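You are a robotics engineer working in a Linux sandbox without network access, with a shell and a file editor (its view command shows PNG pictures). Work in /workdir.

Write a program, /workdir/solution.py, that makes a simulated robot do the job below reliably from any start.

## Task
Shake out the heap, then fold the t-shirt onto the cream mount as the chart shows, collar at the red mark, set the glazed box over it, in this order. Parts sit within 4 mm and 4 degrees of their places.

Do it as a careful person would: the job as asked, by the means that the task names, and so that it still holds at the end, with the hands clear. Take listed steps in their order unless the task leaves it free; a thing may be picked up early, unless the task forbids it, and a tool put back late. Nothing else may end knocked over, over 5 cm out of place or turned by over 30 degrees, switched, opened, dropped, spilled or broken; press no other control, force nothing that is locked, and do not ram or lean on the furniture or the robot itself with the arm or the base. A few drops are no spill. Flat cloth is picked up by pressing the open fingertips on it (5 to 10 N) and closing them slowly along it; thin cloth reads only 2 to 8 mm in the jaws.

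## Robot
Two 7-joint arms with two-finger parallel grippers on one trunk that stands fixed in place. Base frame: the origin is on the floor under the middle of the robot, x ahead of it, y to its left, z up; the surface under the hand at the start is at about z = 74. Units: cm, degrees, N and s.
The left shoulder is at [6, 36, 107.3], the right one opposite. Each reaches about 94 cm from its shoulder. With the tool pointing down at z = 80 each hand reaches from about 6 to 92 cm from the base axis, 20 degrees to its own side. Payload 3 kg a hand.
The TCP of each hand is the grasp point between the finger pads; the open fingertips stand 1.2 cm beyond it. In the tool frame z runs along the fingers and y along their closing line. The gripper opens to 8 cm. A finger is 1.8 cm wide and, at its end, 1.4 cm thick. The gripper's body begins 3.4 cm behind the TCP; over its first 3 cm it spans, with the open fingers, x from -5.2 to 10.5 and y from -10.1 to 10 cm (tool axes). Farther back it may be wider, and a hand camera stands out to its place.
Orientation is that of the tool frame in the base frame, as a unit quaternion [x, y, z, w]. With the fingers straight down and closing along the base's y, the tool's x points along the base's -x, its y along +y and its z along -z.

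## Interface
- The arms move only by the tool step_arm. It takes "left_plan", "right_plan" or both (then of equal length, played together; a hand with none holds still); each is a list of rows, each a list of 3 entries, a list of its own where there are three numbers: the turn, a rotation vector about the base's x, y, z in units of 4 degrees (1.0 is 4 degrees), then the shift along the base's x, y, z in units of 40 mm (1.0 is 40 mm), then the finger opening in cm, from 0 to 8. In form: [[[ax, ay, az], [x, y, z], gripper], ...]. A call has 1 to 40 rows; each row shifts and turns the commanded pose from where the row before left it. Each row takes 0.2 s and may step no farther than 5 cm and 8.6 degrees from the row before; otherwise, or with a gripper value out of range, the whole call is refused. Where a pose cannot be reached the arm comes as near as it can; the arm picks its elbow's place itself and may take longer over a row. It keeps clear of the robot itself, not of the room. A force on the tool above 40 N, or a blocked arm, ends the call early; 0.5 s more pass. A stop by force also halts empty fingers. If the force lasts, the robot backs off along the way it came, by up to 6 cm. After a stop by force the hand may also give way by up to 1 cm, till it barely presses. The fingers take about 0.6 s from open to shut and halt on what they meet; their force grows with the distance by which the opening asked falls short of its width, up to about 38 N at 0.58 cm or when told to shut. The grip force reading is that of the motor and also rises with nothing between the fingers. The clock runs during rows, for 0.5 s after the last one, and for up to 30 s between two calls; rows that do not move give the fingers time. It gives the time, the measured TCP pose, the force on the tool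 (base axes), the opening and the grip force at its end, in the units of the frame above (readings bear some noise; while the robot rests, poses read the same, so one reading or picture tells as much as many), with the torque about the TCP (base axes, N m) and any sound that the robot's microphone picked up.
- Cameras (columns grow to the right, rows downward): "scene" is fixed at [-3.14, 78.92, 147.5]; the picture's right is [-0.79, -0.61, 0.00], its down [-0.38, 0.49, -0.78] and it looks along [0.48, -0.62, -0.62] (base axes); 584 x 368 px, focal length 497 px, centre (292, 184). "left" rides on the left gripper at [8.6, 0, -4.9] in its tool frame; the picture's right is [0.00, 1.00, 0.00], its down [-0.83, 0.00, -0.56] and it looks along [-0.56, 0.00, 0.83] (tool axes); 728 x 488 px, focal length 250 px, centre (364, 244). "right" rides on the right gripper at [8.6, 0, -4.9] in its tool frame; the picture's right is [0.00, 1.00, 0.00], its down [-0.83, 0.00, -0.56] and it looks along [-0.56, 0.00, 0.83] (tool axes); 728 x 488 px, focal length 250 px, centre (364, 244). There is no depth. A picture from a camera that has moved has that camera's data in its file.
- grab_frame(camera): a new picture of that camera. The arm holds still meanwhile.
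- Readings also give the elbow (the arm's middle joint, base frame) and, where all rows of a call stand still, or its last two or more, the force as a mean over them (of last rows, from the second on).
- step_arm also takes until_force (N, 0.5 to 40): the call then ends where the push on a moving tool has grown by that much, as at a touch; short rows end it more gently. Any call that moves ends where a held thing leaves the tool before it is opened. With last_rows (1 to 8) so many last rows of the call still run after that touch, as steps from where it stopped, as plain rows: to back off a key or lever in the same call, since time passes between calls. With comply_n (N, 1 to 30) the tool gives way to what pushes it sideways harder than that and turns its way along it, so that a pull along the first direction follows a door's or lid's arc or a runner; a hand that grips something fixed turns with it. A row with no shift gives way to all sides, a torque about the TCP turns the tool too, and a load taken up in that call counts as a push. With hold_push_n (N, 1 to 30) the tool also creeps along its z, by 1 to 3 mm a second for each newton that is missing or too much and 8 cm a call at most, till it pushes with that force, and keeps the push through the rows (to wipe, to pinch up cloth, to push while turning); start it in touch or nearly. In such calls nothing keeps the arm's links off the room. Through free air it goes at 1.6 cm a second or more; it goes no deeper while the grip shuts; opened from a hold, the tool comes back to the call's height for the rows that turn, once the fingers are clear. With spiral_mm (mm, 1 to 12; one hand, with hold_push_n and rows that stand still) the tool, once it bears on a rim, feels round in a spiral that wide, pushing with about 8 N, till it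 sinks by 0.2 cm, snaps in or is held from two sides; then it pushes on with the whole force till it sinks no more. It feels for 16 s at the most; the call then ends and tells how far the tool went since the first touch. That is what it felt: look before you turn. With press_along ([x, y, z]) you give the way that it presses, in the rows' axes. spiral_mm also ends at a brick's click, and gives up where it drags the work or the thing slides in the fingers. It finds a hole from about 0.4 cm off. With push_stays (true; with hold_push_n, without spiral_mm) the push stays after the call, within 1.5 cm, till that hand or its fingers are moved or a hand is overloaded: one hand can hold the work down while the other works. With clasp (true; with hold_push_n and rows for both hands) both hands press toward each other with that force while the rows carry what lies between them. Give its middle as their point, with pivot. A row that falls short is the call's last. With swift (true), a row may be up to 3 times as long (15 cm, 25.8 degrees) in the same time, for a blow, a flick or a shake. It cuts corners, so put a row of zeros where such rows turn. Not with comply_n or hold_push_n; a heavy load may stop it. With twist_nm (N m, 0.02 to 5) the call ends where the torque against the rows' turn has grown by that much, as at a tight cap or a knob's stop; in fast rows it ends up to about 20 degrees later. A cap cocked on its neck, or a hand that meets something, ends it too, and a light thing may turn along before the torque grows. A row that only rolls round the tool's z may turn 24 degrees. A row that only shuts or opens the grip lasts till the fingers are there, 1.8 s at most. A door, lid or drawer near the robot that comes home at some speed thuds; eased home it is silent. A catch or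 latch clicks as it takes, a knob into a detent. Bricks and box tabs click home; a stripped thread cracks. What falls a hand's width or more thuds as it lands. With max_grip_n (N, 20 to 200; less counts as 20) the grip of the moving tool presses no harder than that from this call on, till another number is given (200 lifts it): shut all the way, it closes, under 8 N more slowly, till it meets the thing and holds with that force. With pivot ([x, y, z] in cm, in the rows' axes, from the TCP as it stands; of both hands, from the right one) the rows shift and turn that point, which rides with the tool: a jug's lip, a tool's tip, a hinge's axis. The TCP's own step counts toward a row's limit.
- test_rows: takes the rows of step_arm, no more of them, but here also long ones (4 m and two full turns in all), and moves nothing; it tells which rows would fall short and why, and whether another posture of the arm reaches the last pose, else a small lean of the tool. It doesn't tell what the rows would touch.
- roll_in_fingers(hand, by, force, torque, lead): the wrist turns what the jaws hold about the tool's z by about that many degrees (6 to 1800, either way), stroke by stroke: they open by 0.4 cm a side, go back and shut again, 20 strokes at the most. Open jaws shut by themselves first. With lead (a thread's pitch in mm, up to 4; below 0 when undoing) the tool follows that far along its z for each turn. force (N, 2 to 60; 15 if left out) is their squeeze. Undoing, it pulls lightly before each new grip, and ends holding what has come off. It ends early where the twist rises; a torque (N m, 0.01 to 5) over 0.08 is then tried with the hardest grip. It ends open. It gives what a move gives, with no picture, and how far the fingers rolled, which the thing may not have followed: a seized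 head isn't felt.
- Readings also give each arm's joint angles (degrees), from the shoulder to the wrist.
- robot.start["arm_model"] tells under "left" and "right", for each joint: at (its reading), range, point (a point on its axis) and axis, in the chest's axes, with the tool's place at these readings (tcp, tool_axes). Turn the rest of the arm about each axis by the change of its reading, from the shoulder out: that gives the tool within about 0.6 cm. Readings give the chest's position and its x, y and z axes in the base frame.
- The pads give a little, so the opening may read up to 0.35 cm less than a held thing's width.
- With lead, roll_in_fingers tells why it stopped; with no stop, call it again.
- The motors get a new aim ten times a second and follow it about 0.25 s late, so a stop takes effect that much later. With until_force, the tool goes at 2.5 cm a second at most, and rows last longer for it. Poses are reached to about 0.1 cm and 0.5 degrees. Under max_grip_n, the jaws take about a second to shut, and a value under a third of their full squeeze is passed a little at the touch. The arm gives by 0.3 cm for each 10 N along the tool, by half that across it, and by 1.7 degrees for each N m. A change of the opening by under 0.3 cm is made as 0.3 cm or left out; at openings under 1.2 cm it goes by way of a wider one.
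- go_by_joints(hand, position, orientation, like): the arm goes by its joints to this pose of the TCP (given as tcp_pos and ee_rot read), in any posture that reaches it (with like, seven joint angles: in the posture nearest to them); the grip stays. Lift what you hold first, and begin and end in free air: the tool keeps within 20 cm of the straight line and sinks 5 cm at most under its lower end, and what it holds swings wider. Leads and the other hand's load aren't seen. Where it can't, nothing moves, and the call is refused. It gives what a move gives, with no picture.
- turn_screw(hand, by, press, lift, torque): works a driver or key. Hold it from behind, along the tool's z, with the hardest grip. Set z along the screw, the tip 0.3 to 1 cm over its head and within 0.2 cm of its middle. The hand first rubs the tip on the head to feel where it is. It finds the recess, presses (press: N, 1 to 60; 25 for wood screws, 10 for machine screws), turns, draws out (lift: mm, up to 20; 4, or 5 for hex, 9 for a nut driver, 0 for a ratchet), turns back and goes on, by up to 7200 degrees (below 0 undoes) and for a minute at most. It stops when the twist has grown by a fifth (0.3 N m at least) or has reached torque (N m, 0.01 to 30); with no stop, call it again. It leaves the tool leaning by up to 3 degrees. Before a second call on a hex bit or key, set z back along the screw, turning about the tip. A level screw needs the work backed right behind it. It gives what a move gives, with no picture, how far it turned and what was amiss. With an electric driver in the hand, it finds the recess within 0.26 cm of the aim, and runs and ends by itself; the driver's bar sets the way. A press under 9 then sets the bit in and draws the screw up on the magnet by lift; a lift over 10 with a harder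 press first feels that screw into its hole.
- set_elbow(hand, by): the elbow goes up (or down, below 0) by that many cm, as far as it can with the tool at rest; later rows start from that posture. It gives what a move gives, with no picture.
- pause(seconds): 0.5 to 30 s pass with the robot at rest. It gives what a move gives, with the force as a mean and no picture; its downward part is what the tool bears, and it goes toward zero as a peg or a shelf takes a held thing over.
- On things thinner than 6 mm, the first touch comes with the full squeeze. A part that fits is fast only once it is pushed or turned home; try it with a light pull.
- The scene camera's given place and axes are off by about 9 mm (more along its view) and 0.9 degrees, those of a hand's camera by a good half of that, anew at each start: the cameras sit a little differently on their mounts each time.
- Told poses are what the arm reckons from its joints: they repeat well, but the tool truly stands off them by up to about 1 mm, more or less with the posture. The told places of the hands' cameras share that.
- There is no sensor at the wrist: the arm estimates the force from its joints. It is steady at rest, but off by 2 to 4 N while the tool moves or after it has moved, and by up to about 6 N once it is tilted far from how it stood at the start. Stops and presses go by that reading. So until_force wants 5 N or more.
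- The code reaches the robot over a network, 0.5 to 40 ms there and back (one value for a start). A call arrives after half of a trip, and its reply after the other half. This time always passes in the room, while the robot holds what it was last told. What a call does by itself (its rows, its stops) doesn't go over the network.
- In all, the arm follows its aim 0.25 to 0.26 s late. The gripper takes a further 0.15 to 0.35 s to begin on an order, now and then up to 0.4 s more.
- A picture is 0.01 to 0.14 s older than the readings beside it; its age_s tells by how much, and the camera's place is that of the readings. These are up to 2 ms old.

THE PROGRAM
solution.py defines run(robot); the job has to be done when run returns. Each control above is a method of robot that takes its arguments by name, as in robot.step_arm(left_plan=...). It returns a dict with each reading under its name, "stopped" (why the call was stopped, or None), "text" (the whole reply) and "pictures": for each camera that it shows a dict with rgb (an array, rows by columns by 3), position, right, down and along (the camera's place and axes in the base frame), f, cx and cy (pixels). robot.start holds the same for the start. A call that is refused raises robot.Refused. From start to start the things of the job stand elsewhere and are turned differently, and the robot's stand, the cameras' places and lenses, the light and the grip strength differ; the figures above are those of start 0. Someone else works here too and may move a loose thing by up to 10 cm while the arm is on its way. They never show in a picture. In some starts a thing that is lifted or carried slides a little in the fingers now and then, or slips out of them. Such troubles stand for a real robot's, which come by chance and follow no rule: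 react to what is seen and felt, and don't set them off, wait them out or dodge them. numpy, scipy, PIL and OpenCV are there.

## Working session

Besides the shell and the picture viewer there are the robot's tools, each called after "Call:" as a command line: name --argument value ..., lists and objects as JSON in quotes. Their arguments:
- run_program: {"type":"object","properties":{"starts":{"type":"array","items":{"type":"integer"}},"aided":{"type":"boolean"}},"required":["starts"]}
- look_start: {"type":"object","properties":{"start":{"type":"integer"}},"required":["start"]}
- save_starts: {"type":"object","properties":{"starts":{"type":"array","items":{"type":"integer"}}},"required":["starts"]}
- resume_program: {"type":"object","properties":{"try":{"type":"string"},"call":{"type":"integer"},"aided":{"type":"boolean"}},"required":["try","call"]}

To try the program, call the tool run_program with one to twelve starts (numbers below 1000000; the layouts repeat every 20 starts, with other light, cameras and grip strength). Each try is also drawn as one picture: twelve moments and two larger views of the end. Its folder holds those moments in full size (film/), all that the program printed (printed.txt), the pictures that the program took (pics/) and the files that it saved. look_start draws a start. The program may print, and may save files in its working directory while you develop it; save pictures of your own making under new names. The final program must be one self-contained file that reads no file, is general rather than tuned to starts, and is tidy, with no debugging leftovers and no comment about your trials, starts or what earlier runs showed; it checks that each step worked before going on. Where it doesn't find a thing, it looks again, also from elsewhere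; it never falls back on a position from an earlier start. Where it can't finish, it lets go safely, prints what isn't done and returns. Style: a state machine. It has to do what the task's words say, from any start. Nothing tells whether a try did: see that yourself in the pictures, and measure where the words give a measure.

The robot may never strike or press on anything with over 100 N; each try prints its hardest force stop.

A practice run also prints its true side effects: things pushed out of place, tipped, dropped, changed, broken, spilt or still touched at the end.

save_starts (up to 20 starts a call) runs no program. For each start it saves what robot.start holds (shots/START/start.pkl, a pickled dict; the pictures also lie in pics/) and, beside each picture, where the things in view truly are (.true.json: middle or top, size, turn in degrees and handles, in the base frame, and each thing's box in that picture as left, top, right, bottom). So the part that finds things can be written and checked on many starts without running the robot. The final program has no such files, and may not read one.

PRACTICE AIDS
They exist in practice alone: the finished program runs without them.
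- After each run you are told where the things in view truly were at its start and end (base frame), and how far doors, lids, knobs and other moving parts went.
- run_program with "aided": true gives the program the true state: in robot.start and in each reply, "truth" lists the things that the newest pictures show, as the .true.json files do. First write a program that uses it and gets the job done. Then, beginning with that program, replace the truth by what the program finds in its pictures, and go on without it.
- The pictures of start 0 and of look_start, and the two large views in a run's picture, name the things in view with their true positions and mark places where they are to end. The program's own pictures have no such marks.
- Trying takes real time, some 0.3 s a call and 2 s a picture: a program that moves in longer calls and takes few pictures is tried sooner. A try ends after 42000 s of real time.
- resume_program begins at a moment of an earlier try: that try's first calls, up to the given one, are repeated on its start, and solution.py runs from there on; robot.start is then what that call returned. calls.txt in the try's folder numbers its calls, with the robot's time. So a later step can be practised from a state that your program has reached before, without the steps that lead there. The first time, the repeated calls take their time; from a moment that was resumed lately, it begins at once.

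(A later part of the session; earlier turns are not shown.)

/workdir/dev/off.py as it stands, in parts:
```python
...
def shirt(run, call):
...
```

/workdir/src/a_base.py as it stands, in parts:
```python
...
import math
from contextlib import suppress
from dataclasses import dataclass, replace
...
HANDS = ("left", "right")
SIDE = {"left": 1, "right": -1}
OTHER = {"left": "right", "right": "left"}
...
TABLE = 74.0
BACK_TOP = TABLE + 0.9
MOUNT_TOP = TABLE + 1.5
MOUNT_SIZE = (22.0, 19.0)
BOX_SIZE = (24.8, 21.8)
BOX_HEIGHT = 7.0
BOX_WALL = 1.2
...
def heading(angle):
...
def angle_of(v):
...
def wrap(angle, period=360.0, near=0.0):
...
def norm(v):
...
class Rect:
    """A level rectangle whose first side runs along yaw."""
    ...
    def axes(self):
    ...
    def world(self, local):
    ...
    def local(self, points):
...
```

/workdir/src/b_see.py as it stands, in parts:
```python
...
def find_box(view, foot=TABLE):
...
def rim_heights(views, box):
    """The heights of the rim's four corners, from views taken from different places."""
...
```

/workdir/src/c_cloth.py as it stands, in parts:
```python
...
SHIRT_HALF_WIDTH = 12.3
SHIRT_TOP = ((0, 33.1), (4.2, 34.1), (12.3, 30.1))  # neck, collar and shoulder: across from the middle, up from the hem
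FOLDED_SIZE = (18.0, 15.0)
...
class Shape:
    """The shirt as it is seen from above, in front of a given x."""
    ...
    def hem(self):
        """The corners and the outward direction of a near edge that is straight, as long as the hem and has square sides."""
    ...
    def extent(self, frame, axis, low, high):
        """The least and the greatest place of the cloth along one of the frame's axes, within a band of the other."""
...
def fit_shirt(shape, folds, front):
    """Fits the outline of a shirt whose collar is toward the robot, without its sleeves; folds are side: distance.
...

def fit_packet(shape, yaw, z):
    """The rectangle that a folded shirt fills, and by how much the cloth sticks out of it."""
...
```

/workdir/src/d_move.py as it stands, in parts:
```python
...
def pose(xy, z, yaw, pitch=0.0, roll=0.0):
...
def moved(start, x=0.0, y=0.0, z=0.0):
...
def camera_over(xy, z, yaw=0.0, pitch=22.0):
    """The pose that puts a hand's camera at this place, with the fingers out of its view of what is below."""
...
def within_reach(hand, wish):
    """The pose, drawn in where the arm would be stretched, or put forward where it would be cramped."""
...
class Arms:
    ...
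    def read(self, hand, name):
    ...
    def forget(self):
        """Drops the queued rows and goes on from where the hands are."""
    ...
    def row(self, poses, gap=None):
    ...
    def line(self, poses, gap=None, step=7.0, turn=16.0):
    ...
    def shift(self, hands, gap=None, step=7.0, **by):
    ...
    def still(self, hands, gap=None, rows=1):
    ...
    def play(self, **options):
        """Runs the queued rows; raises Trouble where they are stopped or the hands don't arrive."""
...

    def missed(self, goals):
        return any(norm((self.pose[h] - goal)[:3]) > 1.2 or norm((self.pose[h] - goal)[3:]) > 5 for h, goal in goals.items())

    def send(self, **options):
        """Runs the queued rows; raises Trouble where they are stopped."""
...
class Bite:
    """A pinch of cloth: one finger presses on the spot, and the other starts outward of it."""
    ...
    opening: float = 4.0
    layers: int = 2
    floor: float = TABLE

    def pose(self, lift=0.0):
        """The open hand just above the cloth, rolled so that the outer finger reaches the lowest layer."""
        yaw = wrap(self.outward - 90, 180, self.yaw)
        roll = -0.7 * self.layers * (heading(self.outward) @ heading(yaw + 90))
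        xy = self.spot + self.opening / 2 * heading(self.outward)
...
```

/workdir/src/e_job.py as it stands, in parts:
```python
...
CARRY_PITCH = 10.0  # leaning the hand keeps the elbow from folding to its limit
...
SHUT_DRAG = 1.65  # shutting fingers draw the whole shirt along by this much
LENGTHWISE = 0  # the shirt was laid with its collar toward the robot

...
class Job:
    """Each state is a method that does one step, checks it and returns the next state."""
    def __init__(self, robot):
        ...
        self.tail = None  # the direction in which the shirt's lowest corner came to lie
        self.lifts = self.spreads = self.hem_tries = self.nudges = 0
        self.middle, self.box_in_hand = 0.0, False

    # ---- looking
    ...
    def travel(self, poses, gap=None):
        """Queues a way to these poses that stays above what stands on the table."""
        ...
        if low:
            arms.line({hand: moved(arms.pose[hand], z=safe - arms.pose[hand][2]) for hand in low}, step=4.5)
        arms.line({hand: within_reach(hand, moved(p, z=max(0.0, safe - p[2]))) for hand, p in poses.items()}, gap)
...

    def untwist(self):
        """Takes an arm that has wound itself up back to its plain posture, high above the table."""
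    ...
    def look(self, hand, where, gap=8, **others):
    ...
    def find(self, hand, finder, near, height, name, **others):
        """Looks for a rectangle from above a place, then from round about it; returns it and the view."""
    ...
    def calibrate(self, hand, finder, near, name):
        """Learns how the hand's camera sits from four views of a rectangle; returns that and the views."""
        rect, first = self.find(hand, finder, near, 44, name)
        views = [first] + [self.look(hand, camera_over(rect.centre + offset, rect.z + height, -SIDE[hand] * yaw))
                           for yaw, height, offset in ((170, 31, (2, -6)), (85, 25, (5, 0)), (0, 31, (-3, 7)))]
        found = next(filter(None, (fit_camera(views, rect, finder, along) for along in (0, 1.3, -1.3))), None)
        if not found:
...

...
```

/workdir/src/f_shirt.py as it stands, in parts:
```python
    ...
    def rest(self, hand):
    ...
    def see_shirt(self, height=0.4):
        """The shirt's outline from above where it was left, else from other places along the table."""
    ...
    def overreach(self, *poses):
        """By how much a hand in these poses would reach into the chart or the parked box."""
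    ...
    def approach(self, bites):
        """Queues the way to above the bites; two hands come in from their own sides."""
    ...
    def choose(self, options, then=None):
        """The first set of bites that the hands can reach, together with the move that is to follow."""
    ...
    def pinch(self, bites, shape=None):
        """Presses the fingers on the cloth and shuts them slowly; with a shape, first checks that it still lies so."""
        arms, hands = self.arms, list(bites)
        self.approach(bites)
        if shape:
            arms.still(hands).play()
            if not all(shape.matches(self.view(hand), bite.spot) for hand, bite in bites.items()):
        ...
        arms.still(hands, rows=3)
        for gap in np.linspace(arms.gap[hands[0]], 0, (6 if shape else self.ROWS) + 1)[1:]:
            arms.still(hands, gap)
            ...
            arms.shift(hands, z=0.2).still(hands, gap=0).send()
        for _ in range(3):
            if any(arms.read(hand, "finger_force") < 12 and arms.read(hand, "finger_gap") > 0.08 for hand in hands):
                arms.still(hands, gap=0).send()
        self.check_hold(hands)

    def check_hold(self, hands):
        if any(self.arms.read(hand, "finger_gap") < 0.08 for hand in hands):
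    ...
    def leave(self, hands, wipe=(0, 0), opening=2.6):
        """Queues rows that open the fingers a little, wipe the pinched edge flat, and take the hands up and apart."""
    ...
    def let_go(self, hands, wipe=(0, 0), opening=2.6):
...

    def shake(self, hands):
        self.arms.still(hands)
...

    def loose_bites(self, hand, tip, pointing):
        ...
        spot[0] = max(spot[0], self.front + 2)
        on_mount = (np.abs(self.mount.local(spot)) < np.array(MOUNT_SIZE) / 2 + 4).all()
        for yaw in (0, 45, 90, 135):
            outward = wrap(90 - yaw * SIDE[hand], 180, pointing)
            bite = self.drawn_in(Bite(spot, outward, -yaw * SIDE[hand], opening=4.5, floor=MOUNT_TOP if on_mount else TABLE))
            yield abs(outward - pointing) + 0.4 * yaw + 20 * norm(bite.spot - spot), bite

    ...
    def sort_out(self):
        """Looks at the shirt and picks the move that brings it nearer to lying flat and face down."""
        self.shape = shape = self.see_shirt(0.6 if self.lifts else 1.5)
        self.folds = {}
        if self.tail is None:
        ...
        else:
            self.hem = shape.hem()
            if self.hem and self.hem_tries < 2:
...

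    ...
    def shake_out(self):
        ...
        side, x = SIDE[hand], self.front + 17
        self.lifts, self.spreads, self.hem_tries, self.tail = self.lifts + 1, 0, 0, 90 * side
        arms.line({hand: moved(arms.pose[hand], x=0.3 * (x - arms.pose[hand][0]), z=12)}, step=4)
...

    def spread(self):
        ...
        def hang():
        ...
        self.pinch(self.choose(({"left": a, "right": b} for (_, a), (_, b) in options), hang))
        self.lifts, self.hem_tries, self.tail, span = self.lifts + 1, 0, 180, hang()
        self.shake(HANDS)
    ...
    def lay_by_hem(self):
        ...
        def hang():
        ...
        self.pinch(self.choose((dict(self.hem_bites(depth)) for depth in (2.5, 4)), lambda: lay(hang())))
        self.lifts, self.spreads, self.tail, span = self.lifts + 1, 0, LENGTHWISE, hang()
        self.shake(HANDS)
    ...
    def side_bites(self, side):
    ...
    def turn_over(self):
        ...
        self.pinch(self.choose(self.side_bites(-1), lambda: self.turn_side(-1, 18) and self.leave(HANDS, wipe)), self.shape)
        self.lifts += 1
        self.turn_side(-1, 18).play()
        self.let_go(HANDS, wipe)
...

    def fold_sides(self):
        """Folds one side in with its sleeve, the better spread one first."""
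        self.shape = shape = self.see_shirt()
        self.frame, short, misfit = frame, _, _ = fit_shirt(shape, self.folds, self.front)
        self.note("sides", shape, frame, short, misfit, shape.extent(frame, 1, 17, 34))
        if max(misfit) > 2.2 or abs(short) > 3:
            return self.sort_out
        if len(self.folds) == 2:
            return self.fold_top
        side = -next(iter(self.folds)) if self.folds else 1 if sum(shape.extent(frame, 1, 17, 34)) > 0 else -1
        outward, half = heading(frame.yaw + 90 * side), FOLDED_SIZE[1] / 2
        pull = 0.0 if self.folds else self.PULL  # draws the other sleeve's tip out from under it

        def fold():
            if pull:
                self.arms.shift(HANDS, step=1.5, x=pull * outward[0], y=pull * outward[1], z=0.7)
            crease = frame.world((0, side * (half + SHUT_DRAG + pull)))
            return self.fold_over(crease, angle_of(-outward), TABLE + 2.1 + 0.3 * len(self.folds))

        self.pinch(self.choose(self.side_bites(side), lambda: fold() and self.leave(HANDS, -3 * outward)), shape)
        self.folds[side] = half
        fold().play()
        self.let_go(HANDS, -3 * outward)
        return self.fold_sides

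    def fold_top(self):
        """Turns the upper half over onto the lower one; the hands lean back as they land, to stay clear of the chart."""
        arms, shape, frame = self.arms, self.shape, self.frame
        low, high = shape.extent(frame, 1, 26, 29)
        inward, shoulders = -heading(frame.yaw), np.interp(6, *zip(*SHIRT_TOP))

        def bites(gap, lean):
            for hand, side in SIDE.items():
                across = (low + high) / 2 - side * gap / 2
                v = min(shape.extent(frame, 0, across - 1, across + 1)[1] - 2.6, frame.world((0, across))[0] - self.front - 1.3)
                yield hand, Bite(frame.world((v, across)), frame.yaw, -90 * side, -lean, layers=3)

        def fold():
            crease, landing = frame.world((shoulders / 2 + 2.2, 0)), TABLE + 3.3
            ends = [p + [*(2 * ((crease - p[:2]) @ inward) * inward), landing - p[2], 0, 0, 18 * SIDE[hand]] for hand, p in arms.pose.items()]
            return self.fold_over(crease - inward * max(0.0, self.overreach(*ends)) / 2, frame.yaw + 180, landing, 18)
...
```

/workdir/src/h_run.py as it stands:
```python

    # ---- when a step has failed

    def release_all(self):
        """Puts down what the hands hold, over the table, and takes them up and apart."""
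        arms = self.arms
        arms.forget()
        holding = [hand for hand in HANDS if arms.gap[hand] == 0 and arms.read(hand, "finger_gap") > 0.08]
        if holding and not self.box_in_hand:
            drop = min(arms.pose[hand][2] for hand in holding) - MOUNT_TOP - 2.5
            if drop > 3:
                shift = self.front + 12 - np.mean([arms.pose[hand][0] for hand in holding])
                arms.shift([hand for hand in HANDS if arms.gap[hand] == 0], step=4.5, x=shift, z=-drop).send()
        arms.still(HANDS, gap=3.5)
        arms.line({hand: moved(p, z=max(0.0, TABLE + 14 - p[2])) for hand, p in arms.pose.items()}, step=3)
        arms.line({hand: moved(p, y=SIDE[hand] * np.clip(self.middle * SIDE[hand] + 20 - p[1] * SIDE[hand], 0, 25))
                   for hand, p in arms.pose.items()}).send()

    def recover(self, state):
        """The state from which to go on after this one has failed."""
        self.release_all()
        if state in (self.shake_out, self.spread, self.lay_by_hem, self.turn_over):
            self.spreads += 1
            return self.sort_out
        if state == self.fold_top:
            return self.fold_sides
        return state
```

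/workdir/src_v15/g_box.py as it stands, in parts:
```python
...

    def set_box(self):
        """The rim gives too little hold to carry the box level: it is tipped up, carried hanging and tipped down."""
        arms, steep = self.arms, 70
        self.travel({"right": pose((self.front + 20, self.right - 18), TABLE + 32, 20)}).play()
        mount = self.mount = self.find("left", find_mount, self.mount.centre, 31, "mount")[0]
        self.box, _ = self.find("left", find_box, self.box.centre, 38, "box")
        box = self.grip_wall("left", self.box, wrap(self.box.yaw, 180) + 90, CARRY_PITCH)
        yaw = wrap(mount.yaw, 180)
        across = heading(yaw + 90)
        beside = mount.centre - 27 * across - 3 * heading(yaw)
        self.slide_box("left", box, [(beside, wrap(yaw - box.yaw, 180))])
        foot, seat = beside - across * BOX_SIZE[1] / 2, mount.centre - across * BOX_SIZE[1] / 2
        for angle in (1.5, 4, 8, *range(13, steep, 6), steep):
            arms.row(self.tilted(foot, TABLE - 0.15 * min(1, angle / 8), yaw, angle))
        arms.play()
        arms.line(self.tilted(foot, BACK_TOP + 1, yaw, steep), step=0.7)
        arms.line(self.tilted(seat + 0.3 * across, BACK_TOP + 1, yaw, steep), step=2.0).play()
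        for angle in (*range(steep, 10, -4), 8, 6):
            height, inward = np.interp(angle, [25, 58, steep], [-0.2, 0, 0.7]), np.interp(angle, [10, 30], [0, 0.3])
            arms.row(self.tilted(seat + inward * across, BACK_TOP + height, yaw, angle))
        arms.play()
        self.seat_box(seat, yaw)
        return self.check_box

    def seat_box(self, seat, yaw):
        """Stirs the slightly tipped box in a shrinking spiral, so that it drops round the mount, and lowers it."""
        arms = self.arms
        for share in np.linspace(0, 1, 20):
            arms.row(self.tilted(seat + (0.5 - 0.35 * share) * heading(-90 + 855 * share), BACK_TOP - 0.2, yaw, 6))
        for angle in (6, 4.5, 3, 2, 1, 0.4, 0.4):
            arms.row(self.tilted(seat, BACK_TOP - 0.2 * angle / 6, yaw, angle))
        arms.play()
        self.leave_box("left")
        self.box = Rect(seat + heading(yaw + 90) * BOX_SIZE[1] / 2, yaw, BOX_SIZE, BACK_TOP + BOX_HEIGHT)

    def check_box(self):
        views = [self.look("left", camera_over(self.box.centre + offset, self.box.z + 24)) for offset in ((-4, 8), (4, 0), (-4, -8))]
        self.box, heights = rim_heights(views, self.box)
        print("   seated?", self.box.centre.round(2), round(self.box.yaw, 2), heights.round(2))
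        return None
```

View /workdir/pics/t.png

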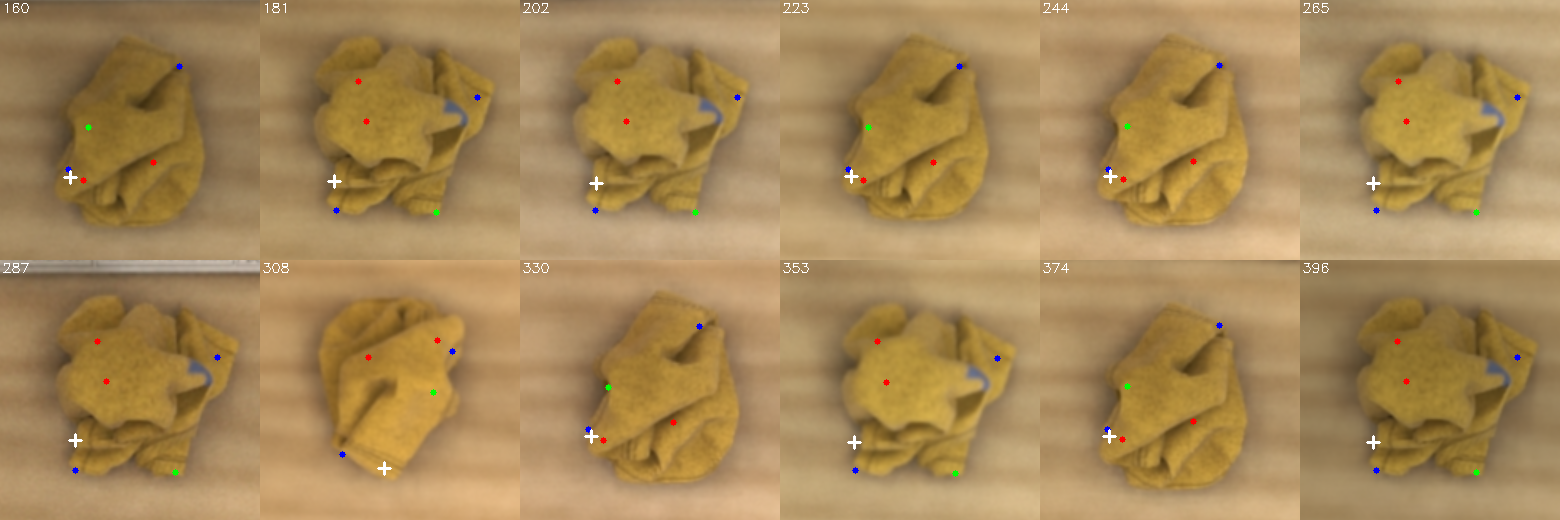

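```bash
cd /workdir; rm -rf src_v18; cp -r src src_v18; python3 - <<'E'
import re
def sub(path, old, new, count=1):
    s=open(path).read(); assert old in s, (path, old[:60]); open(path,'w').write(s.replace(old,new,count))
def between(path, start, end, new):
    s=open(path).read(); a=s.index(start); b=s.index(end,a) if end else len(s); open(path,'w').write(s[:a]+new+s[b:])

# ---- c_cloth
sub('src/c_cloth.py','SHIRT_TOP = ((0, 33.1), (4.2, 34.1), (12.3, 30.1))','SHIRT_LENGTH = 34.1\nSHIRT_TOP = ((0, 33.1), (4.2, SHIRT_LENGTH), (SHIRT_HALF_WIDTH, 30.1))')
between('src/c_cloth.py','def fit_packet',None,'''def fit_packet(shape, yaw):
    """The rectangle that a folded shirt fills, and whether it is neat: of the chart's size, square and face up."""
    rect = Rect(shape.centre, yaw, (0, 0), shape.z)
    for _ in range(3):
        half = np.ptp(rect.local(shape.points), axis=0) / 2
        along, across = np.linspace(-0.7, 0.6, 14) * half[0], np.linspace(-0.7, 0.7, 14) * half[1]
        sides = np.array([shape.extent(rect, 1, v - 0.3, v + 0.3) for v in along])
        ends = np.array([shape.extent(rect, 0, u - 0.3, u + 0.3) for u in across])
        low = np.array([np.nanmedian(ends[:, 0]), np.nanmedian(sides[:, 0])])
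        high = np.array([np.nanpercentile(ends[:, 1], 75), np.nanmedian(sides[:, 1])])
        slope = theilslopes(np.nan_to_num(sides.mean(axis=1)), along)[0]
        rect = Rect(rect.world((low + high) / 2), rect.yaw + math.degrees(slope), tuple(high - low), shape.z)
    sticking_out = (np.abs(rect.local(shape.outline)) - np.array(rect.size) / 2).max()
    return rect, (np.abs(np.subtract(rect.size, FOLDED_SIZE)).max() < 2.2 and sticking_out < 1.4
                  and shape.area > 0.88 * np.prod(rect.size) and shape.star > 5)
''')

# ---- d_move
sub('src/d_move.py','''    def missed(self, goals):''','''    def play_or_back_out(self, hand):
        """Runs the queued rows of a hand that holds the box; where they fail, takes it back the way it came."""
        way = [poses[hand] for poses, _ in self.rows]
        try:
            self.play()
        except Trouble:
            if self.read(hand, "finger_gap") > BOX_WALL / 2:
                for where in way[int(norm(way - self.pose[hand]).argmin())::-1]:
                    self.row({hand: where})
                self.send()
            raise

    def missed(self, goals):''')
sub('src/d_move.py','''    layers: int = 2
    floor: float = TABLE
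''','''    layers: int = 2
    tilt: float = 1.4
    floor: float = TABLE
''')
sub('src/d_move.py','rolled so that the outer finger reaches','tilted so that the outer finger reaches')
sub('src/d_move.py','roll = -0.7 * self.layers * (heading','roll = -self.tilt * (heading')

# ---- e_job
sub('src/e_job.py','''        self.lifts = self.spreads = self.hem_tries = self.nudges = 0
        self.middle, self.box_in_hand = 0.0, False
''','''        self.middle = 0.0  # the y of the work place
        self.pinches = self.spreads = self.hem_tries = self.nudges = 0
        self.failed = Counter()  # by state, since it last worked
''')
sub('src/e_job.py','arms.line({hand: moved(arms.pose[hand], z=safe - arms.pose[hand][2]) for hand in low}, step=4.5)','arms.line({hand: within_reach(hand, moved(arms.pose[hand], z=safe - arms.pose[hand][2])) for hand in low}, step=4.5)')
sub('src/e_job.py','''        rect, first = self.find(hand, finder, near, 44, name)
        views = [first] + [self.look(hand, camera_over(rect.centre + offset, rect.z + height, -SIDE[hand] * yaw))
''','''        rect, first = self.find(hand, finder, near, 44, name)
        aside = 2.0 * self.failed["survey"]
        views = [first] + [self.look(hand, camera_over(rect.centre + offset - aside, rect.z + height + aside, -SIDE[hand] * yaw))
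''')
sub('src/a_base.py','from contextlib import suppress','from collections import Counter\nfrom contextlib import suppress')

# ---- f_shirt
F='src/f_shirt.py'
sub(F,'''        arms, hands = self.arms, list(bites)
        self.approach(bites)
''','''        arms, hands = self.arms, list(bites)
        self.pinches += 1
        self.approach(bites)
''')
sub(F,'(6 if shape else self.ROWS) + 1)[1:]','7)[1:]')
between(F,'        for _ in range(3):\n            if any(arms.read(hand, "finger_force")','        self.check_hold(hands)\n\n    def check_hold','')
sub(F,'''    def shake(self, hands):''','''    def press_slide(self, hand, start, xy, yaw):
        """Presses the open fingertips on folded cloth and slides it under them."""
        arms = self.arms
        self.untwist()
        self.travel({hand: moved(start, z=3), **self.rest(OTHER[hand])}, gap=8).line({hand: start}, step=1.2).play()
        arms.still([hand], rows=4).line({hand: pose(xy, arms.pose[hand][2], yaw)}, step=0.4, turn=2)
        arms.still([hand], rows=2).send(hold_push_n=8)
        arms.shift([hand], step=2, z=4).play()

    def shake(self, hands):''')
sub(F,'self.see_shirt(0.6 if self.lifts else 1.5)\n        self.folds = {}','self.see_shirt(1.5 if self.tail is None else 0.6)\n        self.folds, self.nudges = {}, 0')
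sub(F,'self.hem = shape.hem()','self.hem = self.tail == CROSSWISE and shape.hem()')
sub(F,'self.lifts, self.spreads, self.hem_tries, self.tail = self.lifts + 1, 0, 0, 90 * side','self.spreads, self.hem_tries, self.tail = 0, 0, 90 * side')
sub(F,'self.lifts, self.hem_tries, self.tail, span = self.lifts + 1, 0, 180, hang()','self.hem_tries, self.tail, span = 0, CROSSWISE, hang()')
sub(F,'self.lifts, self.spreads, self.tail, span = self.lifts + 1, 0, LENGTHWISE, hang()','self.spreads, self.tail, span = 0, LENGTHWISE, hang()')
sub(F,'        self.lifts += 1\n','')
sub('src/e_job.py','LENGTHWISE = 0  # the shirt was laid with its collar toward the robot','LENGTHWISE = 0  # the shirt was laid by its hem, with its collar toward the robot\nCROSSWISE = 180  # it was laid by two tips, with its lowest corner toward the robot')
between(F,'    def fold_sides(self):',None,'''    def fold_sides(self):
        """Folds one side in with its sleeve, the better spread one first."""
        self.shape = shape = self.see_shirt()
        self.frame, self.short, misfit = frame, _, _ = fit_shirt(shape, self.folds, self.front)
        reach = dict(zip((-1, 1), np.abs(shape.extent(frame, 1, 0, SHIRT_LENGTH))))
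        if max(misfit) > 2.2 or abs(self.short) > 3 + 2 * self.nudges or any(reach[side] > half + 2.2 for side, half in self.folds.items()):
            return self.sort_out
        if len(self.folds) == 2:
            return self.slide_strip if self.overhang() > 0.3 and self.nudges < 3 else self.fold_top
        side = -next(iter(self.folds)) if self.folds else max(reach, key=reach.get)
        outward, half = heading(frame.yaw + 90 * side), FOLDED_SIZE[1] / 2
        if self.folds:  # takes the shirt back to the middle of the work place
            pull = np.clip((self.middle - frame.world((17, 0))[1]) * outward[1] - 1, 0, 6)
        else:  # draws a tucked sleeve out from under the other side
            pull = 6.0 * (reach[-side] < 17)

        def fold():
            self.arms.shift(HANDS, step=1.5, x=pull * outward[0], y=pull * outward[1], z=0.1 * pull)
            crease = frame.world((0, side * (half + SHUT_DRAG + pull)))
            return self.fold_over(crease, angle_of(-outward), TABLE + 2.1 + 0.3 * len(self.folds))

        self.pinch(self.choose(self.side_bites(side), lambda: fold() and self.leave(HANDS, -3 * outward)), shape)
        self.folds[side] = half
        fold().play()
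        self.let_go(HANDS, -3 * outward)
        return self.fold_sides

    def top_bites(self, lean):
        """A bite at each upper corner of the strip, where all its layers end together."""
        shape, frame, depth = self.shape, self.frame, 2.8 + 0.6 * min(2, self.failed["fold_top"])
        low, high = shape.extent(frame, 1, 27 - self.short, 30 - self.short)
        for hand, across in zip(HANDS, (low + 1, high - 1)):
            v = shape.extent(frame, 0, across - 0.4, across + 0.4)[1] - depth
            yield hand, Bite(frame.world((v, across)), frame.yaw, -90 * SIDE[hand], -lean, depth + 1.2, layers=4, tilt=self.TILT)

    def overhang(self):
        """By how much the outer fingers would stand beyond the table's edge, where they can't lift the cloth."""
        return self.front + 0.9 - min(bite.spot[0] - bite.opening for _, bite in self.top_bites(0))

    def slide_strip(self):
        """Slides the strip away from the table's edge."""
        spot, yaw = self.frame.world((14, 0)), self.frame.yaw - 180
        self.nudges += 1
        self.press_slide("left" if spot[1] > self.middle else "right", pose(spot, TABLE + 2.1, yaw),
                         spot + (self.overhang() + 0.4) * heading(yaw), yaw)
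        return self.fold_sides

    def fold_top(self):
        """Turns the upper half over onto the lower one. To stay clear of the chart, the strip is first drawn
        back, and the hands lean as they land."""
        arms, frame, landing, lean = self.arms, self.frame, TABLE + 3.3, 18
        inward = -heading(frame.yaw)
        crease, wipe = frame.world((SHIRT_LENGTH - self.short - self.TOP + 2.0, 0)), 3 * inward

        def fold():
            ends = [p + [*(2 * ((crease - p[:2]) @ inward) * inward + wipe), landing - p[2], 0, 0, lean * SIDE[hand]]
                    for hand, p in arms.pose.items()]
            back = -inward * max(1.5, self.overreach(*ends))
            arms.shift(HANDS, step=1.3, x=back[0], y=back[1], z=0.4)
            return self.fold_over(crease + back, frame.yaw + 180, landing, lean)

        options = (dict(self.top_bites(apart)) for apart in (2, 5, 8, 12))
        self.pinch(self.choose(options, lambda: fold() and self.leave(HANDS, wipe)), self.shape)
        fold().play()
        self.let_go(HANDS, wipe, opening=2.0)
        return self.carry_shirt

    def see_mount(self):
        mount, view = self.find("left", find_mount, self.mount.centre, 31, "mount", **self.rest("right"))
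        self.mount = replace(mount, yaw=wrap(mount.yaw, 180))
        return view

    def floor_at(self, spot):
        return MOUNT_TOP if (np.abs(self.mount.local(spot)) < np.array(MOUNT_SIZE) / 2 + 4).all() else TABLE

    def carry_shirt(self):
        """Draws the folded shirt by its side along the table and up onto the mount; lifted, it would fall open."""
        arms, shape = self.arms, self.see_shirt(1.2)
        packet, neat = fit_packet(shape, 0)
        if not neat:
            return self.sort_out
        self.see_mount()
        held = np.array([1.2, packet.size[1] / 2 - 3])
        spot, goal = packet.world(held), self.mount.world(held + [0.7, 1.2])
        bite = Bite(spot, packet.yaw + 90, 0, opening=4.6, layers=7, tilt=4.9, floor=self.floor_at(spot))
        self.pinch(self.choose([{"left": bite}]), shape)
        for before, height, step in ((40, 3.6, 2.0), (24, 4.4, 2.5), (12, 5.1, 1.5), (-0.6, 4.7, 1.5), (0, 3.5, 0.7)):
            if before <= 0 or goal[1] - before > spot[1] + 6:
                arms.line({"left": pose(goal - (0, before), TABLE + height, self.mount.yaw)}, step=step)
        self.shirt_y, self.nudges = (spot[1] + goal[1]) / 2, 0
        arms.play()
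        self.shirt_y = self.mount.centre[1]
        self.let_go(["left"], opening=5)
        return self.centre_shirt

    def centre_shirt(self):
        """Checks the folded shirt on the mount, and slides it till it lies square in the middle."""
        shape = Shape(self.see_mount(), MOUNT_TOP + 1.2, self.mount.centre[0] + 15)
        if not shape.whole or shape.centre[1] < self.mount.centre[1] - 6:
            return self.carry_shirt
        packet, neat = fit_packet(shape, self.mount.yaw)
        goal = self.mount.world((0.3, 0))
        off, askew = norm(packet.centre - goal), abs(packet.yaw - self.mount.yaw)
        slack = 1 + self.nudges // 3
        if neat and self.nudges and off < 0.3 * slack and askew < 2 * slack:
            return self.fetch_box
        if self.nudges >= (7 if neat else 2):
            return self.sort_out
        self.nudges += 1
        self.press_slide("left", pose(packet.centre, MOUNT_TOP + 2.4, packet.yaw), goal, self.mount.yaw)
        return self.centre_shirt
''')
sub(F,'''        on_mount = (np.abs(self.mount.local(spot)) < np.array(MOUNT_SIZE) / 2 + 4).all()
''','')
sub(F,'floor=MOUNT_TOP if on_mount else TABLE','floor=self.floor_at(spot)')

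# ---- g_box
G='src/g_box.py'
between(G,'    def set_box(self):',None,'''    def set_box(self):
        """Brings the box beside the mount with the left hand, and sets it over the shirt from there."""
        self.travel({"right": pose((self.front + 20, self.right - 18), TABLE + 32, 20)}).play()
        self.box, _ = self.find("left", find_box, self.box.centre, 38, "box")
        box = self.grip_wall("left", self.box, wrap(self.box.yaw, 180) + 90, CARRY_PITCH)
        self.slide_box("left", box, [(self.mount.world((-3, -27)), wrap(self.mount.yaw - box.yaw, 180))])
        return self.hoist_box(self.mount.world((-3, -27 - BOX_SIZE[1] / 2)), TABLE, self.mount.yaw)

    def reset_box(self):
        """Takes the box up again from where it rests on the mount's edge or on the shirt."""
        box = self.grip_wall("left", self.box, self.box.yaw + 90, CARRY_PITCH)
        return self.hoist_box(box.world((0, -BOX_SIZE[1] / 2)), self.foot_height, box.yaw)

    def hoist_box(self, foot, floor, yaw):
        """The rim gives too little hold to carry the box level: it is tipped up, carried hanging and tipped down.

        Still slightly tipped, it is then stirred in a shrinking spiral, so that it drops round the mount.
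        """
        arms, mount, steep = self.arms, self.mount, 70
        seat, across, clear = mount.world((0, -BOX_SIZE[1] / 2)), mount.axes[1], max(floor, BACK_TOP) + 1
        for angle in (1.5, 4, 8, *range(13, steep, 6), steep, steep, steep):
            arms.row(self.tilted(foot, floor - 0.15 * min(1, angle / 8), yaw, angle))
        arms.line(self.tilted(foot, clear, yaw, steep), step=0.7)
        arms.line(self.tilted(seat + 0.3 * across, clear, mount.yaw, steep), step=2.0, turn=4).still(["left"], rows=2)
        for angle in (*range(steep, 10, -4), 8, 6, 6, 6):
            height, inward = np.interp(angle, [25, 58, steep], [-0.2, 0, 0.7]), np.interp(angle, [10, 30], [0, 0.3])
            arms.row(self.tilted(seat + inward * across, BACK_TOP + height, mount.yaw, angle))
        for share in np.linspace(0, 1, 20):
            arms.row(self.tilted(seat + (0.5 - 0.35 * share) * heading(-90 + 855 * share), BACK_TOP - 0.2, mount.yaw, 6))
        for angle in (6, 4.5, 3, 2, 1, 0.4, 0.4):
            arms.row(self.tilted(seat, BACK_TOP - 0.2 * angle / 6, mount.yaw, angle))
        arms.play_or_back_out("left")
        self.leave_box("left")
        self.box = replace(self.box, centre=mount.centre)
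        return self.check_box

    def check_box(self):
        """Measures the rim's corners: the box is set where it stands level on the back, round the mount."""
        box, _ = self.find("left", lambda view: find_box(view, BACK_TOP), self.box.centre, 36, "box")
        views = [self.look("left", camera_over(box.centre + offset, box.z + 24)) for offset in ((-4, 8), (4, 0), (-4, -8))]
        box, rim = rim_heights(views, replace(box, yaw=wrap(box.yaw, 180)))
        self.box, self.foot_height = replace(box, z=rim[::2].mean()), rim[1::2].mean() - BOX_HEIGHT
        raised = rim - BOX_HEIGHT - BACK_TOP
        if norm(box.centre - self.mount.centre) < 0.8 and abs(box.yaw - self.mount.yaw) < 3 and raised.max() < 0.35:
            return None
        return self.set_box if raised.max() < -0.45 else self.reset_box
''')

# ---- h_run
open('src/h_run.py','w').write('''
    # ---- when a step has failed

    def release_all(self):
        """Puts down the cloth that the hands hold, over the table, and takes them up and apart."""
        arms = self.arms
        arms.forget()
        shut = [hand for hand in HANDS if arms.gap[hand] == 0]
        drop = min((arms.pose[hand][2] for hand in shut), default=0) - MOUNT_TOP - 2.5
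        if drop > 5 and any(0.08 < arms.read(hand, "finger_gap") < 0.75 for hand in shut):
            with suppress(Trouble):
                arms.shift(shut, step=4.5, x=self.front + 16 - np.mean([arms.pose[hand][0] for hand in shut]), z=-drop).send()
        arms.still(HANDS, gap=3.5).shift(HANDS, step=1.5, z=2.5)
        arms.line({hand: within_reach(hand, moved(p, z=max(0.0, TABLE + 14 - p[2]))) for hand, p in arms.pose.items()}, step=3)
        arms.line({hand: within_reach(hand, moved(p, y=SIDE[hand] * np.clip(20 + (self.middle - p[1]) * SIDE[hand], 0, 25)))
                   for hand, p in arms.pose.items()}, step=4.9).send()

    def recover(self, state):
        """Frees the hands; returns the state from which to go on after this one has failed."""
        for step in (self.release_all, self.untwist):
            with suppress(Trouble):
                step()
        if state in (self.shake_out, self.spread, self.lay_by_hem, self.turn_over):
            self.spreads += 1
            return self.sort_out
        if state in (self.fold_sides, self.slide_strip, self.fold_top, self.carry_shirt) and self.failed[state.__name__] % 4 == 0:
            self.tail = None
            return self.sort_out
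        if state in (self.slide_strip, self.fold_top):
            return self.fold_sides
        return self.check_box if state in (self.set_box, self.reset_box) else state

    def undone(self, state):
        """What is left of the job in this state."""
        if state in (self.fetch_box, self.set_box, self.reset_box, self.check_box):
            return "the box is not set over the shirt"
        return "the shirt is not folded onto the mount, and the box is not set over it"

    def work(self):
        """Goes from state to state till the job is done, or till trying on is of no use."""
        state, visits = self.survey, Counter()
        while state:
            name = state.__name__
            visits[name] += 1
            worn_out = self.pinches >= MOST_PINCHES and state == self.sort_out
            if worn_out or self.failed[name] >= MOST_FAILURES or visits[name] > MOST_VISITS.get(name, 40):
                print(f"Not done: {self.undone(state)}.")
                return
            try:
                state = state()
                self.failed[name] = 0
            except Trouble as trouble:
                print(f"{name}: {trouble}")
                self.failed[name] += 1
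                state = self.recover(state)
        print("Done: the folded shirt lies on the mount, under the box.")


def run(robot):
    Job(robot).work()
''')
sub('src/e_job.py','CROSSWISE = 180  # it was laid by two tips, with its lowest corner toward the robot\n','''CROSSWISE = 180  # it was laid by two tips, with its lowest corner toward the robot
MOST_PINCHES = 26
MOST_FAILURES = 6  # of one state in a row
MOST_VISITS = {"park_box": 12, "set_box": 5, "reset_box": 3}
''')
E
cat dev/exp_t.py; cat dev/exp_dry.py | head -90; cat dev/mflat.py
```

```text
HALF = [(0, 0), (12.3, 0), (12.3, 9), (11.8, 19.5), (14.4, 17.8), (19.2, 23.6), (12.3, 30.1), (4.2, 34.1), (0, 33.1)]
OUT = np.array(HALF + [(-u, v) for u, v in HALF[-2:0:-1]], float)[:, ::-1]


class Fake(Shape):
    def __init__(self, poly):
        m = np.zeros(FINE.points.shape[:2], np.uint8)
        cv2.fillPoly(m, [np.round((np.array(poly) - FINE.origin) / FINE.cell).astype(np.int32)[:, ::-1]], 1)
        self.mask, self.z, self.star, self.whole = m > 0, 74.4, 0, True
        self.area, self.points, self.outline = m.sum() * 0.04, FINE.points[m > 0], FINE.outline(m > 0)
        self.centre = self.points.mean(0)

    def matches(self, view, point):
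        return True



def run(robot):
    job = Job(Spy(robot)); a = job.arms
    front = (23.0, 28.0, 33.0)[START // 20 % 3]
    job.front, job.middle = front, 0.0
    job.mount = Rect(np.array([front + 21, 58.5]), 0, MOUNT_SIZE, MOUNT_TOP); job.box = Rect(np.array([front + 48.2, -19.5]), 90, BOX_SIZE, 81)
    job.travel({h: pose((54, 42 * s), TABLE + 37, 0) for h, s in SIDE.items()}).send()
    for h in HANDS: a.take_posture(h, ELBOW_UP)
    job.spread_elbows()
    def test(bites, then):
        job.approach(bites).line({hand: bite.pose(lift=-0.6) for hand, bite in bites.items()}); then()
        return "o" if a.reachable() else "."
    for F in (33.2, 37.2):
        job.far = front + F
        hemx = job.farthest_pair(job.front + 32, TABLE + 2.3, 23, 90, -18)["left"][0] + 3.7
        for dy in (0, -5, 5):
            flat = OUT * [-1, 1] + (hemx, dy)
            job.shape = Fake(flat); job.lies_flat(job.shape); frame = job.frame; out = []
            if dy == 0:
                for aside in (21, 18, 15, 12):
                    out.append("turn%d " % aside + "".join(test(b, lambda: job.turn_side(-1, aside) and job.leave(HANDS, (0, -2.5))) for b in job.side_bites(-1)))
            for pull in (0, 6):
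                outward = heading(frame.yaw - 90)
                def fold():
                    if pull: a.shift(HANDS, step=1.5, x=pull * outward[0], y=pull * outward[1], z=0.7)
                    job.fold_over(frame.world((0, -(7.5 + SHUT_DRAG + pull))), angle_of(-outward), TABLE + 2.1); job.leave(HANDS, -3 * outward)
                out.append("fold%d " % pull + "".join(test(b, fold) for b in job.side_bites(-1)))
            print(front, F, dy, *out, flush=True)


HALF = [(0, 0), (12.3, 0), (12.3, 9), (11.8, 19.5), (14.4, 17.8), (19.2, 23.6), (12.3, 30.1), (4.2, 34.1), (0, 33.1)]
OUT = np.array(HALF + [(-u, v) for u, v in HALF[-2:0:-1]], float)[:, ::-1]


class Fake(Shape):
    def __init__(self, poly):
        m = np.zeros(FINE.points.shape[:2], np.uint8)
        cv2.fillPoly(m, [np.round((np.array(poly) - FINE.origin) / FINE.cell).astype(np.int32)[:, ::-1]], 1)
        self.mask, self.z, self.star, self.whole = m > 0, 74.4, 0, True
        self.area, self.points, self.outline = m.sum() * 0.04, FINE.points[m > 0], FINE.outline(m > 0)
        self.centre = self.points.mean(0)

    def matches(self, view, point):
        return True


class Dev(Job):
    RUN, SLANT = ((31, 10), (32, 3))[START // 20 % 2]
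    PULL, CARRY, PRESS = 6.0, (2, 0)[START // 20 % 2], 5

    def note(self, *a): pass
    def check_hold(self, hands): pass

    def pinch(self, bites, shape=None):
        arms = self.arms
        self.approach(bites).line({hand: bite.pose(lift=1.5) for hand, bite in bites.items()}, step=3.5)
        arms.line({hand: bite.pose() for hand, bite in bites.items()}).play()
        arms.still(list(bites), gap=0).send()

    def see_shirt(self, height=0.4):
        self.look("right", camera_over((self.front + 15, self.middle), TABLE + 38), **self.rest("left"))
        return Fake(self.polys.pop(0))

    def choose(self, options, then=None):
        n, real = [0], self.arms.reachable
        def counted():
            n[0] += 1
            return real()
        self.arms.reachable = counted
        try:
            b = super().choose(options, then)
        finally:
            self.arms.reachable = real
        if n[0] > 1: print("   chose no.", n[0], "#%d" % self.robot.calls)
        return b


def run(robot):
    job = Dev(Spy(robot))
    state = job.survey
    for _ in range(12):
        try:
            state = state()
        except Trouble as e:
            say(job, "TROUBLE", state.__name__, e)
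            if "no longer" not in str(e): return
        if state == job.sort_out: break
    a, hc, m = job.arms, truth("shirt")["centre"], np.array(truth("cream")["centre"])
    say(job, "far", round(job.far - job.front, 1), "front", job.front, "box", job.box.centre.round(1))
    job.travel({"left": pose(hc, 90, 0), **job.rest("right")}, gap=6).line({"left": pose(hc, 77.5, 0)}, step=4).still(["left"], gap=0)
    a.line({"left": pose(hc, 108, 0)}).line({"left": pose(m[:2] + (0, 5), 108, 0)}).line({"left": pose((min(m[0] + 28, 72), m[1] + 8), 105, 0)}).line({"left": pose((min(m[0] + 28, 72), m[1] + 8), 87, 0)}).still(["left"], gap=6)
    a.line({"left": pose(m[:2] + (10, 0), 108, 0)}).play()
    o = np.array([job.front, job.middle]); F = job.far - job.front
    hemx = job.farthest_pair(job.front + 32, TABLE + 2.3, 23, 90, -18)["left"][0] + 3.7
    print("   hem at", round(hemx - job.front, 1))
    flat = OUT * [-1, 1] + (hemx, job.middle)
    clip = lambda lo, hi, dy=0: np.c_[flat[:, 0], np.clip(flat[:, 1] - o[1], lo, hi) + o[1] + dy]
    s = 1 if START % 2 else -1
    steps = [("lay_by_hem", [o + [(9, -14), (4, 9.5), (25, 17), (30, -9)]], None),
             ("turn_over", [flat], None),
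             ("fold_sides", [clip(-17, 30) if s > 0 else clip(-30, 17)], {}),
             ("fold_sides", [clip(-30, 7.5, 7) if s > 0 else clip(-7.5, 30, -7)], {-s: 7.5}), ("fold_sides", [clip(-7.5, 7.5, 5 * s)], {1: 7.5, -1: 7.5}), ("fold_top", None, None),
             ("carry_shirt", [np.array([(-18, -7.5), (-18, 7.5), (0, 7.5), (0, -7.5)]) + (hemx, job.middle + 5 * s)], None)]
    for name, polys, folds in steps:
        job.robot.log.write("STATE %s\n" % name)
        try:
            job.polys = polys
            if name in ("turn_over", "lay_by_hem"):
                job.shape = job.see_shirt(); job.hem = job.shape.hem(); job.folds = {}; job.lies_flat(job.shape)
            if folds is not None: job.folds = folds
            nxt = getattr(job, name)()
            if nxt == job.sort_out and "fold" in name: print("   misfit", name)
        except Trouble as e:
            say(job, "TROUBLE", name, "#%d" % job.robot.calls, str(e)[:150])
            job.release_all()
"""mflat.py START ANGLE FACE : the mock from a flat shirt"""
import sys; sys.path.insert(0,'/workdir/dev')
from mock import *
import os
def flat(angle, face):
    def f(uv, m):
        p = np.c_[uv[:,1]-16.5, uv[:,0]*face] @ np.array([[math.cos(angle), math.sin(angle)], [-math.sin(angle), math.cos(angle)]])
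        return np.c_[p + [m[0]-3.5, m[1]-33 if os.environ['FLAT']=='1' else max(0,m[1]-65)], np.full(len(uv), 74.1)]
    return f
os.environ.setdefault('FLAT','1')
for a in sys.argv[1:]:
    s,ang,face=a.split(','); play(int(s), flat(math.radians(float(ang)), int(face)))
```

```bash
cd /workdir; ls; wc -l src/*.py dev/*.py; cat src/a_base.py
```

```text
dev
pics
runs
shots
solution.py
src
src_v15
src_v18
start0
    93 src/a_base.py
   208 src/b_see.py
   139 src/c_cloth.py
   162 src/d_move.py
   110 src/e_job.py
   381 src/f_shirt.py
   129 src/g_box.py
    60 src/h_run.py
   113 dev/base.py
    15 dev/c.py
    14 dev/el.py
   269 dev/exp1.py
    36 dev/exp_b2.py
    73 dev/exp_box.py
    55 dev/exp_c.py
    87 dev/exp_dry.py
    43 dev/exp_k.py
    46 dev/exp_t.py
    13 dev/fseq.py
    14 dev/heap.py
    49 dev/hooks.py
    73 dev/kin.py
     9 dev/lg.py
    24 dev/m.py
    12 dev/mflat.py
   220 dev/mock.py
    51 dev/off.py
    20 dev/pick.py
    29 dev/see.py
    25 dev/seq.py
  2572 total
"""Shake out a t-shirt, fold it onto the mount of a box frame and set the glazed box over it.

Units are cm, degrees, N and s, in the base frame. The shirt is spread face down on the table, with
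its collar toward the robot. Its sides are folded in, and its upper half is turned over onto the
lower one, which leaves it face up as the chart shows. Then it is drawn onto the mount.
"""
import math
from collections import Counter
from contextlib import suppress
from dataclasses import dataclass, replace
from itertools import permutations, product

import cv2
import numpy as np
from scipy.ndimage import binary_dilation, binary_fill_holes, distance_transform_edt, map_coordinates
from scipy.optimize import least_squares
from scipy.spatial.transform import Rotation as Rot
from scipy.stats import theilslopes

HANDS = ("left", "right")
SIDE = {"left": 1, "right": -1}
OTHER = {"left": "right", "right": "left"}
SHOULDER = {hand: np.array([6.0, 36.0 * side, 107.3]) for hand, side in SIDE.items()}
UP = np.array([0.0, 0.0, 1.0])

TABLE = 74.0
BACK_TOP = TABLE + 0.9
MOUNT_TOP = TABLE + 1.5
MOUNT_SIZE = (22.0, 19.0)
BOX_SIZE = (24.8, 21.8)
BOX_HEIGHT = 7.0
BOX_WALL = 1.2


class Trouble(Exception):
    """A step did not work."""


# ---------------------------------------------------------------- geometry

def about(axis, angle):
    return Rot.from_rotvec(np.asarray(axis, float) / np.linalg.norm(axis) * angle, degrees=True)


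def tool(yaw=0.0, pitch=0.0, roll=0.0):
    """Fingers down, camera toward the robot. Pitch swings the tips to -x, roll to +y; then yaw."""
    return Rot.from_euler("ZXY", [yaw, roll, pitch], degrees=True) * Rot.from_quat([0, 1, 0, 0])


def heading(angle):
    return np.array([math.cos(math.radians(angle)), math.sin(math.radians(angle))])


def angle_of(v):
    return math.degrees(math.atan2(v[1], v[0]))


def wrap(angle, period=360.0, near=0.0):
    return (angle - near + period / 2) % period - period / 2 + near


def norm(v):
    return np.linalg.norm(v, axis=-1)


def at(xy, z):
    xy = np.asarray(xy, float)[..., :2]
    return np.concatenate([xy, np.full(xy.shape[:-1] + (1,), z)], axis=-1)


@dataclass
class Rect:
    """A level rectangle whose first side runs along yaw."""
    centre: np.ndarray
    yaw: float
    size: tuple
    z: float

    @property
    def axes(self):
        return np.array([heading(self.yaw), heading(self.yaw + 90)])

    def world(self, local):
        return self.centre + np.asarray(local, float) @ self.axes

    def local(self, points):
        return (np.asarray(points, float)[..., :2] - self.centre) @ self.axes.T

    def border(self, count):
        """Points along the four sides and their outward normals, in the rectangle's own axes."""
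        half, along = np.array(self.size) / 2, np.linspace(-0.88, 0.88, count)[:, None]
        normals = np.array([[1.0, 0], [0, 1], [-1, 0], [0, -1]])
        return np.vstack([(n + along * n[::-1]) * half for n in normals]), np.repeat(normals, count, axis=0)
```

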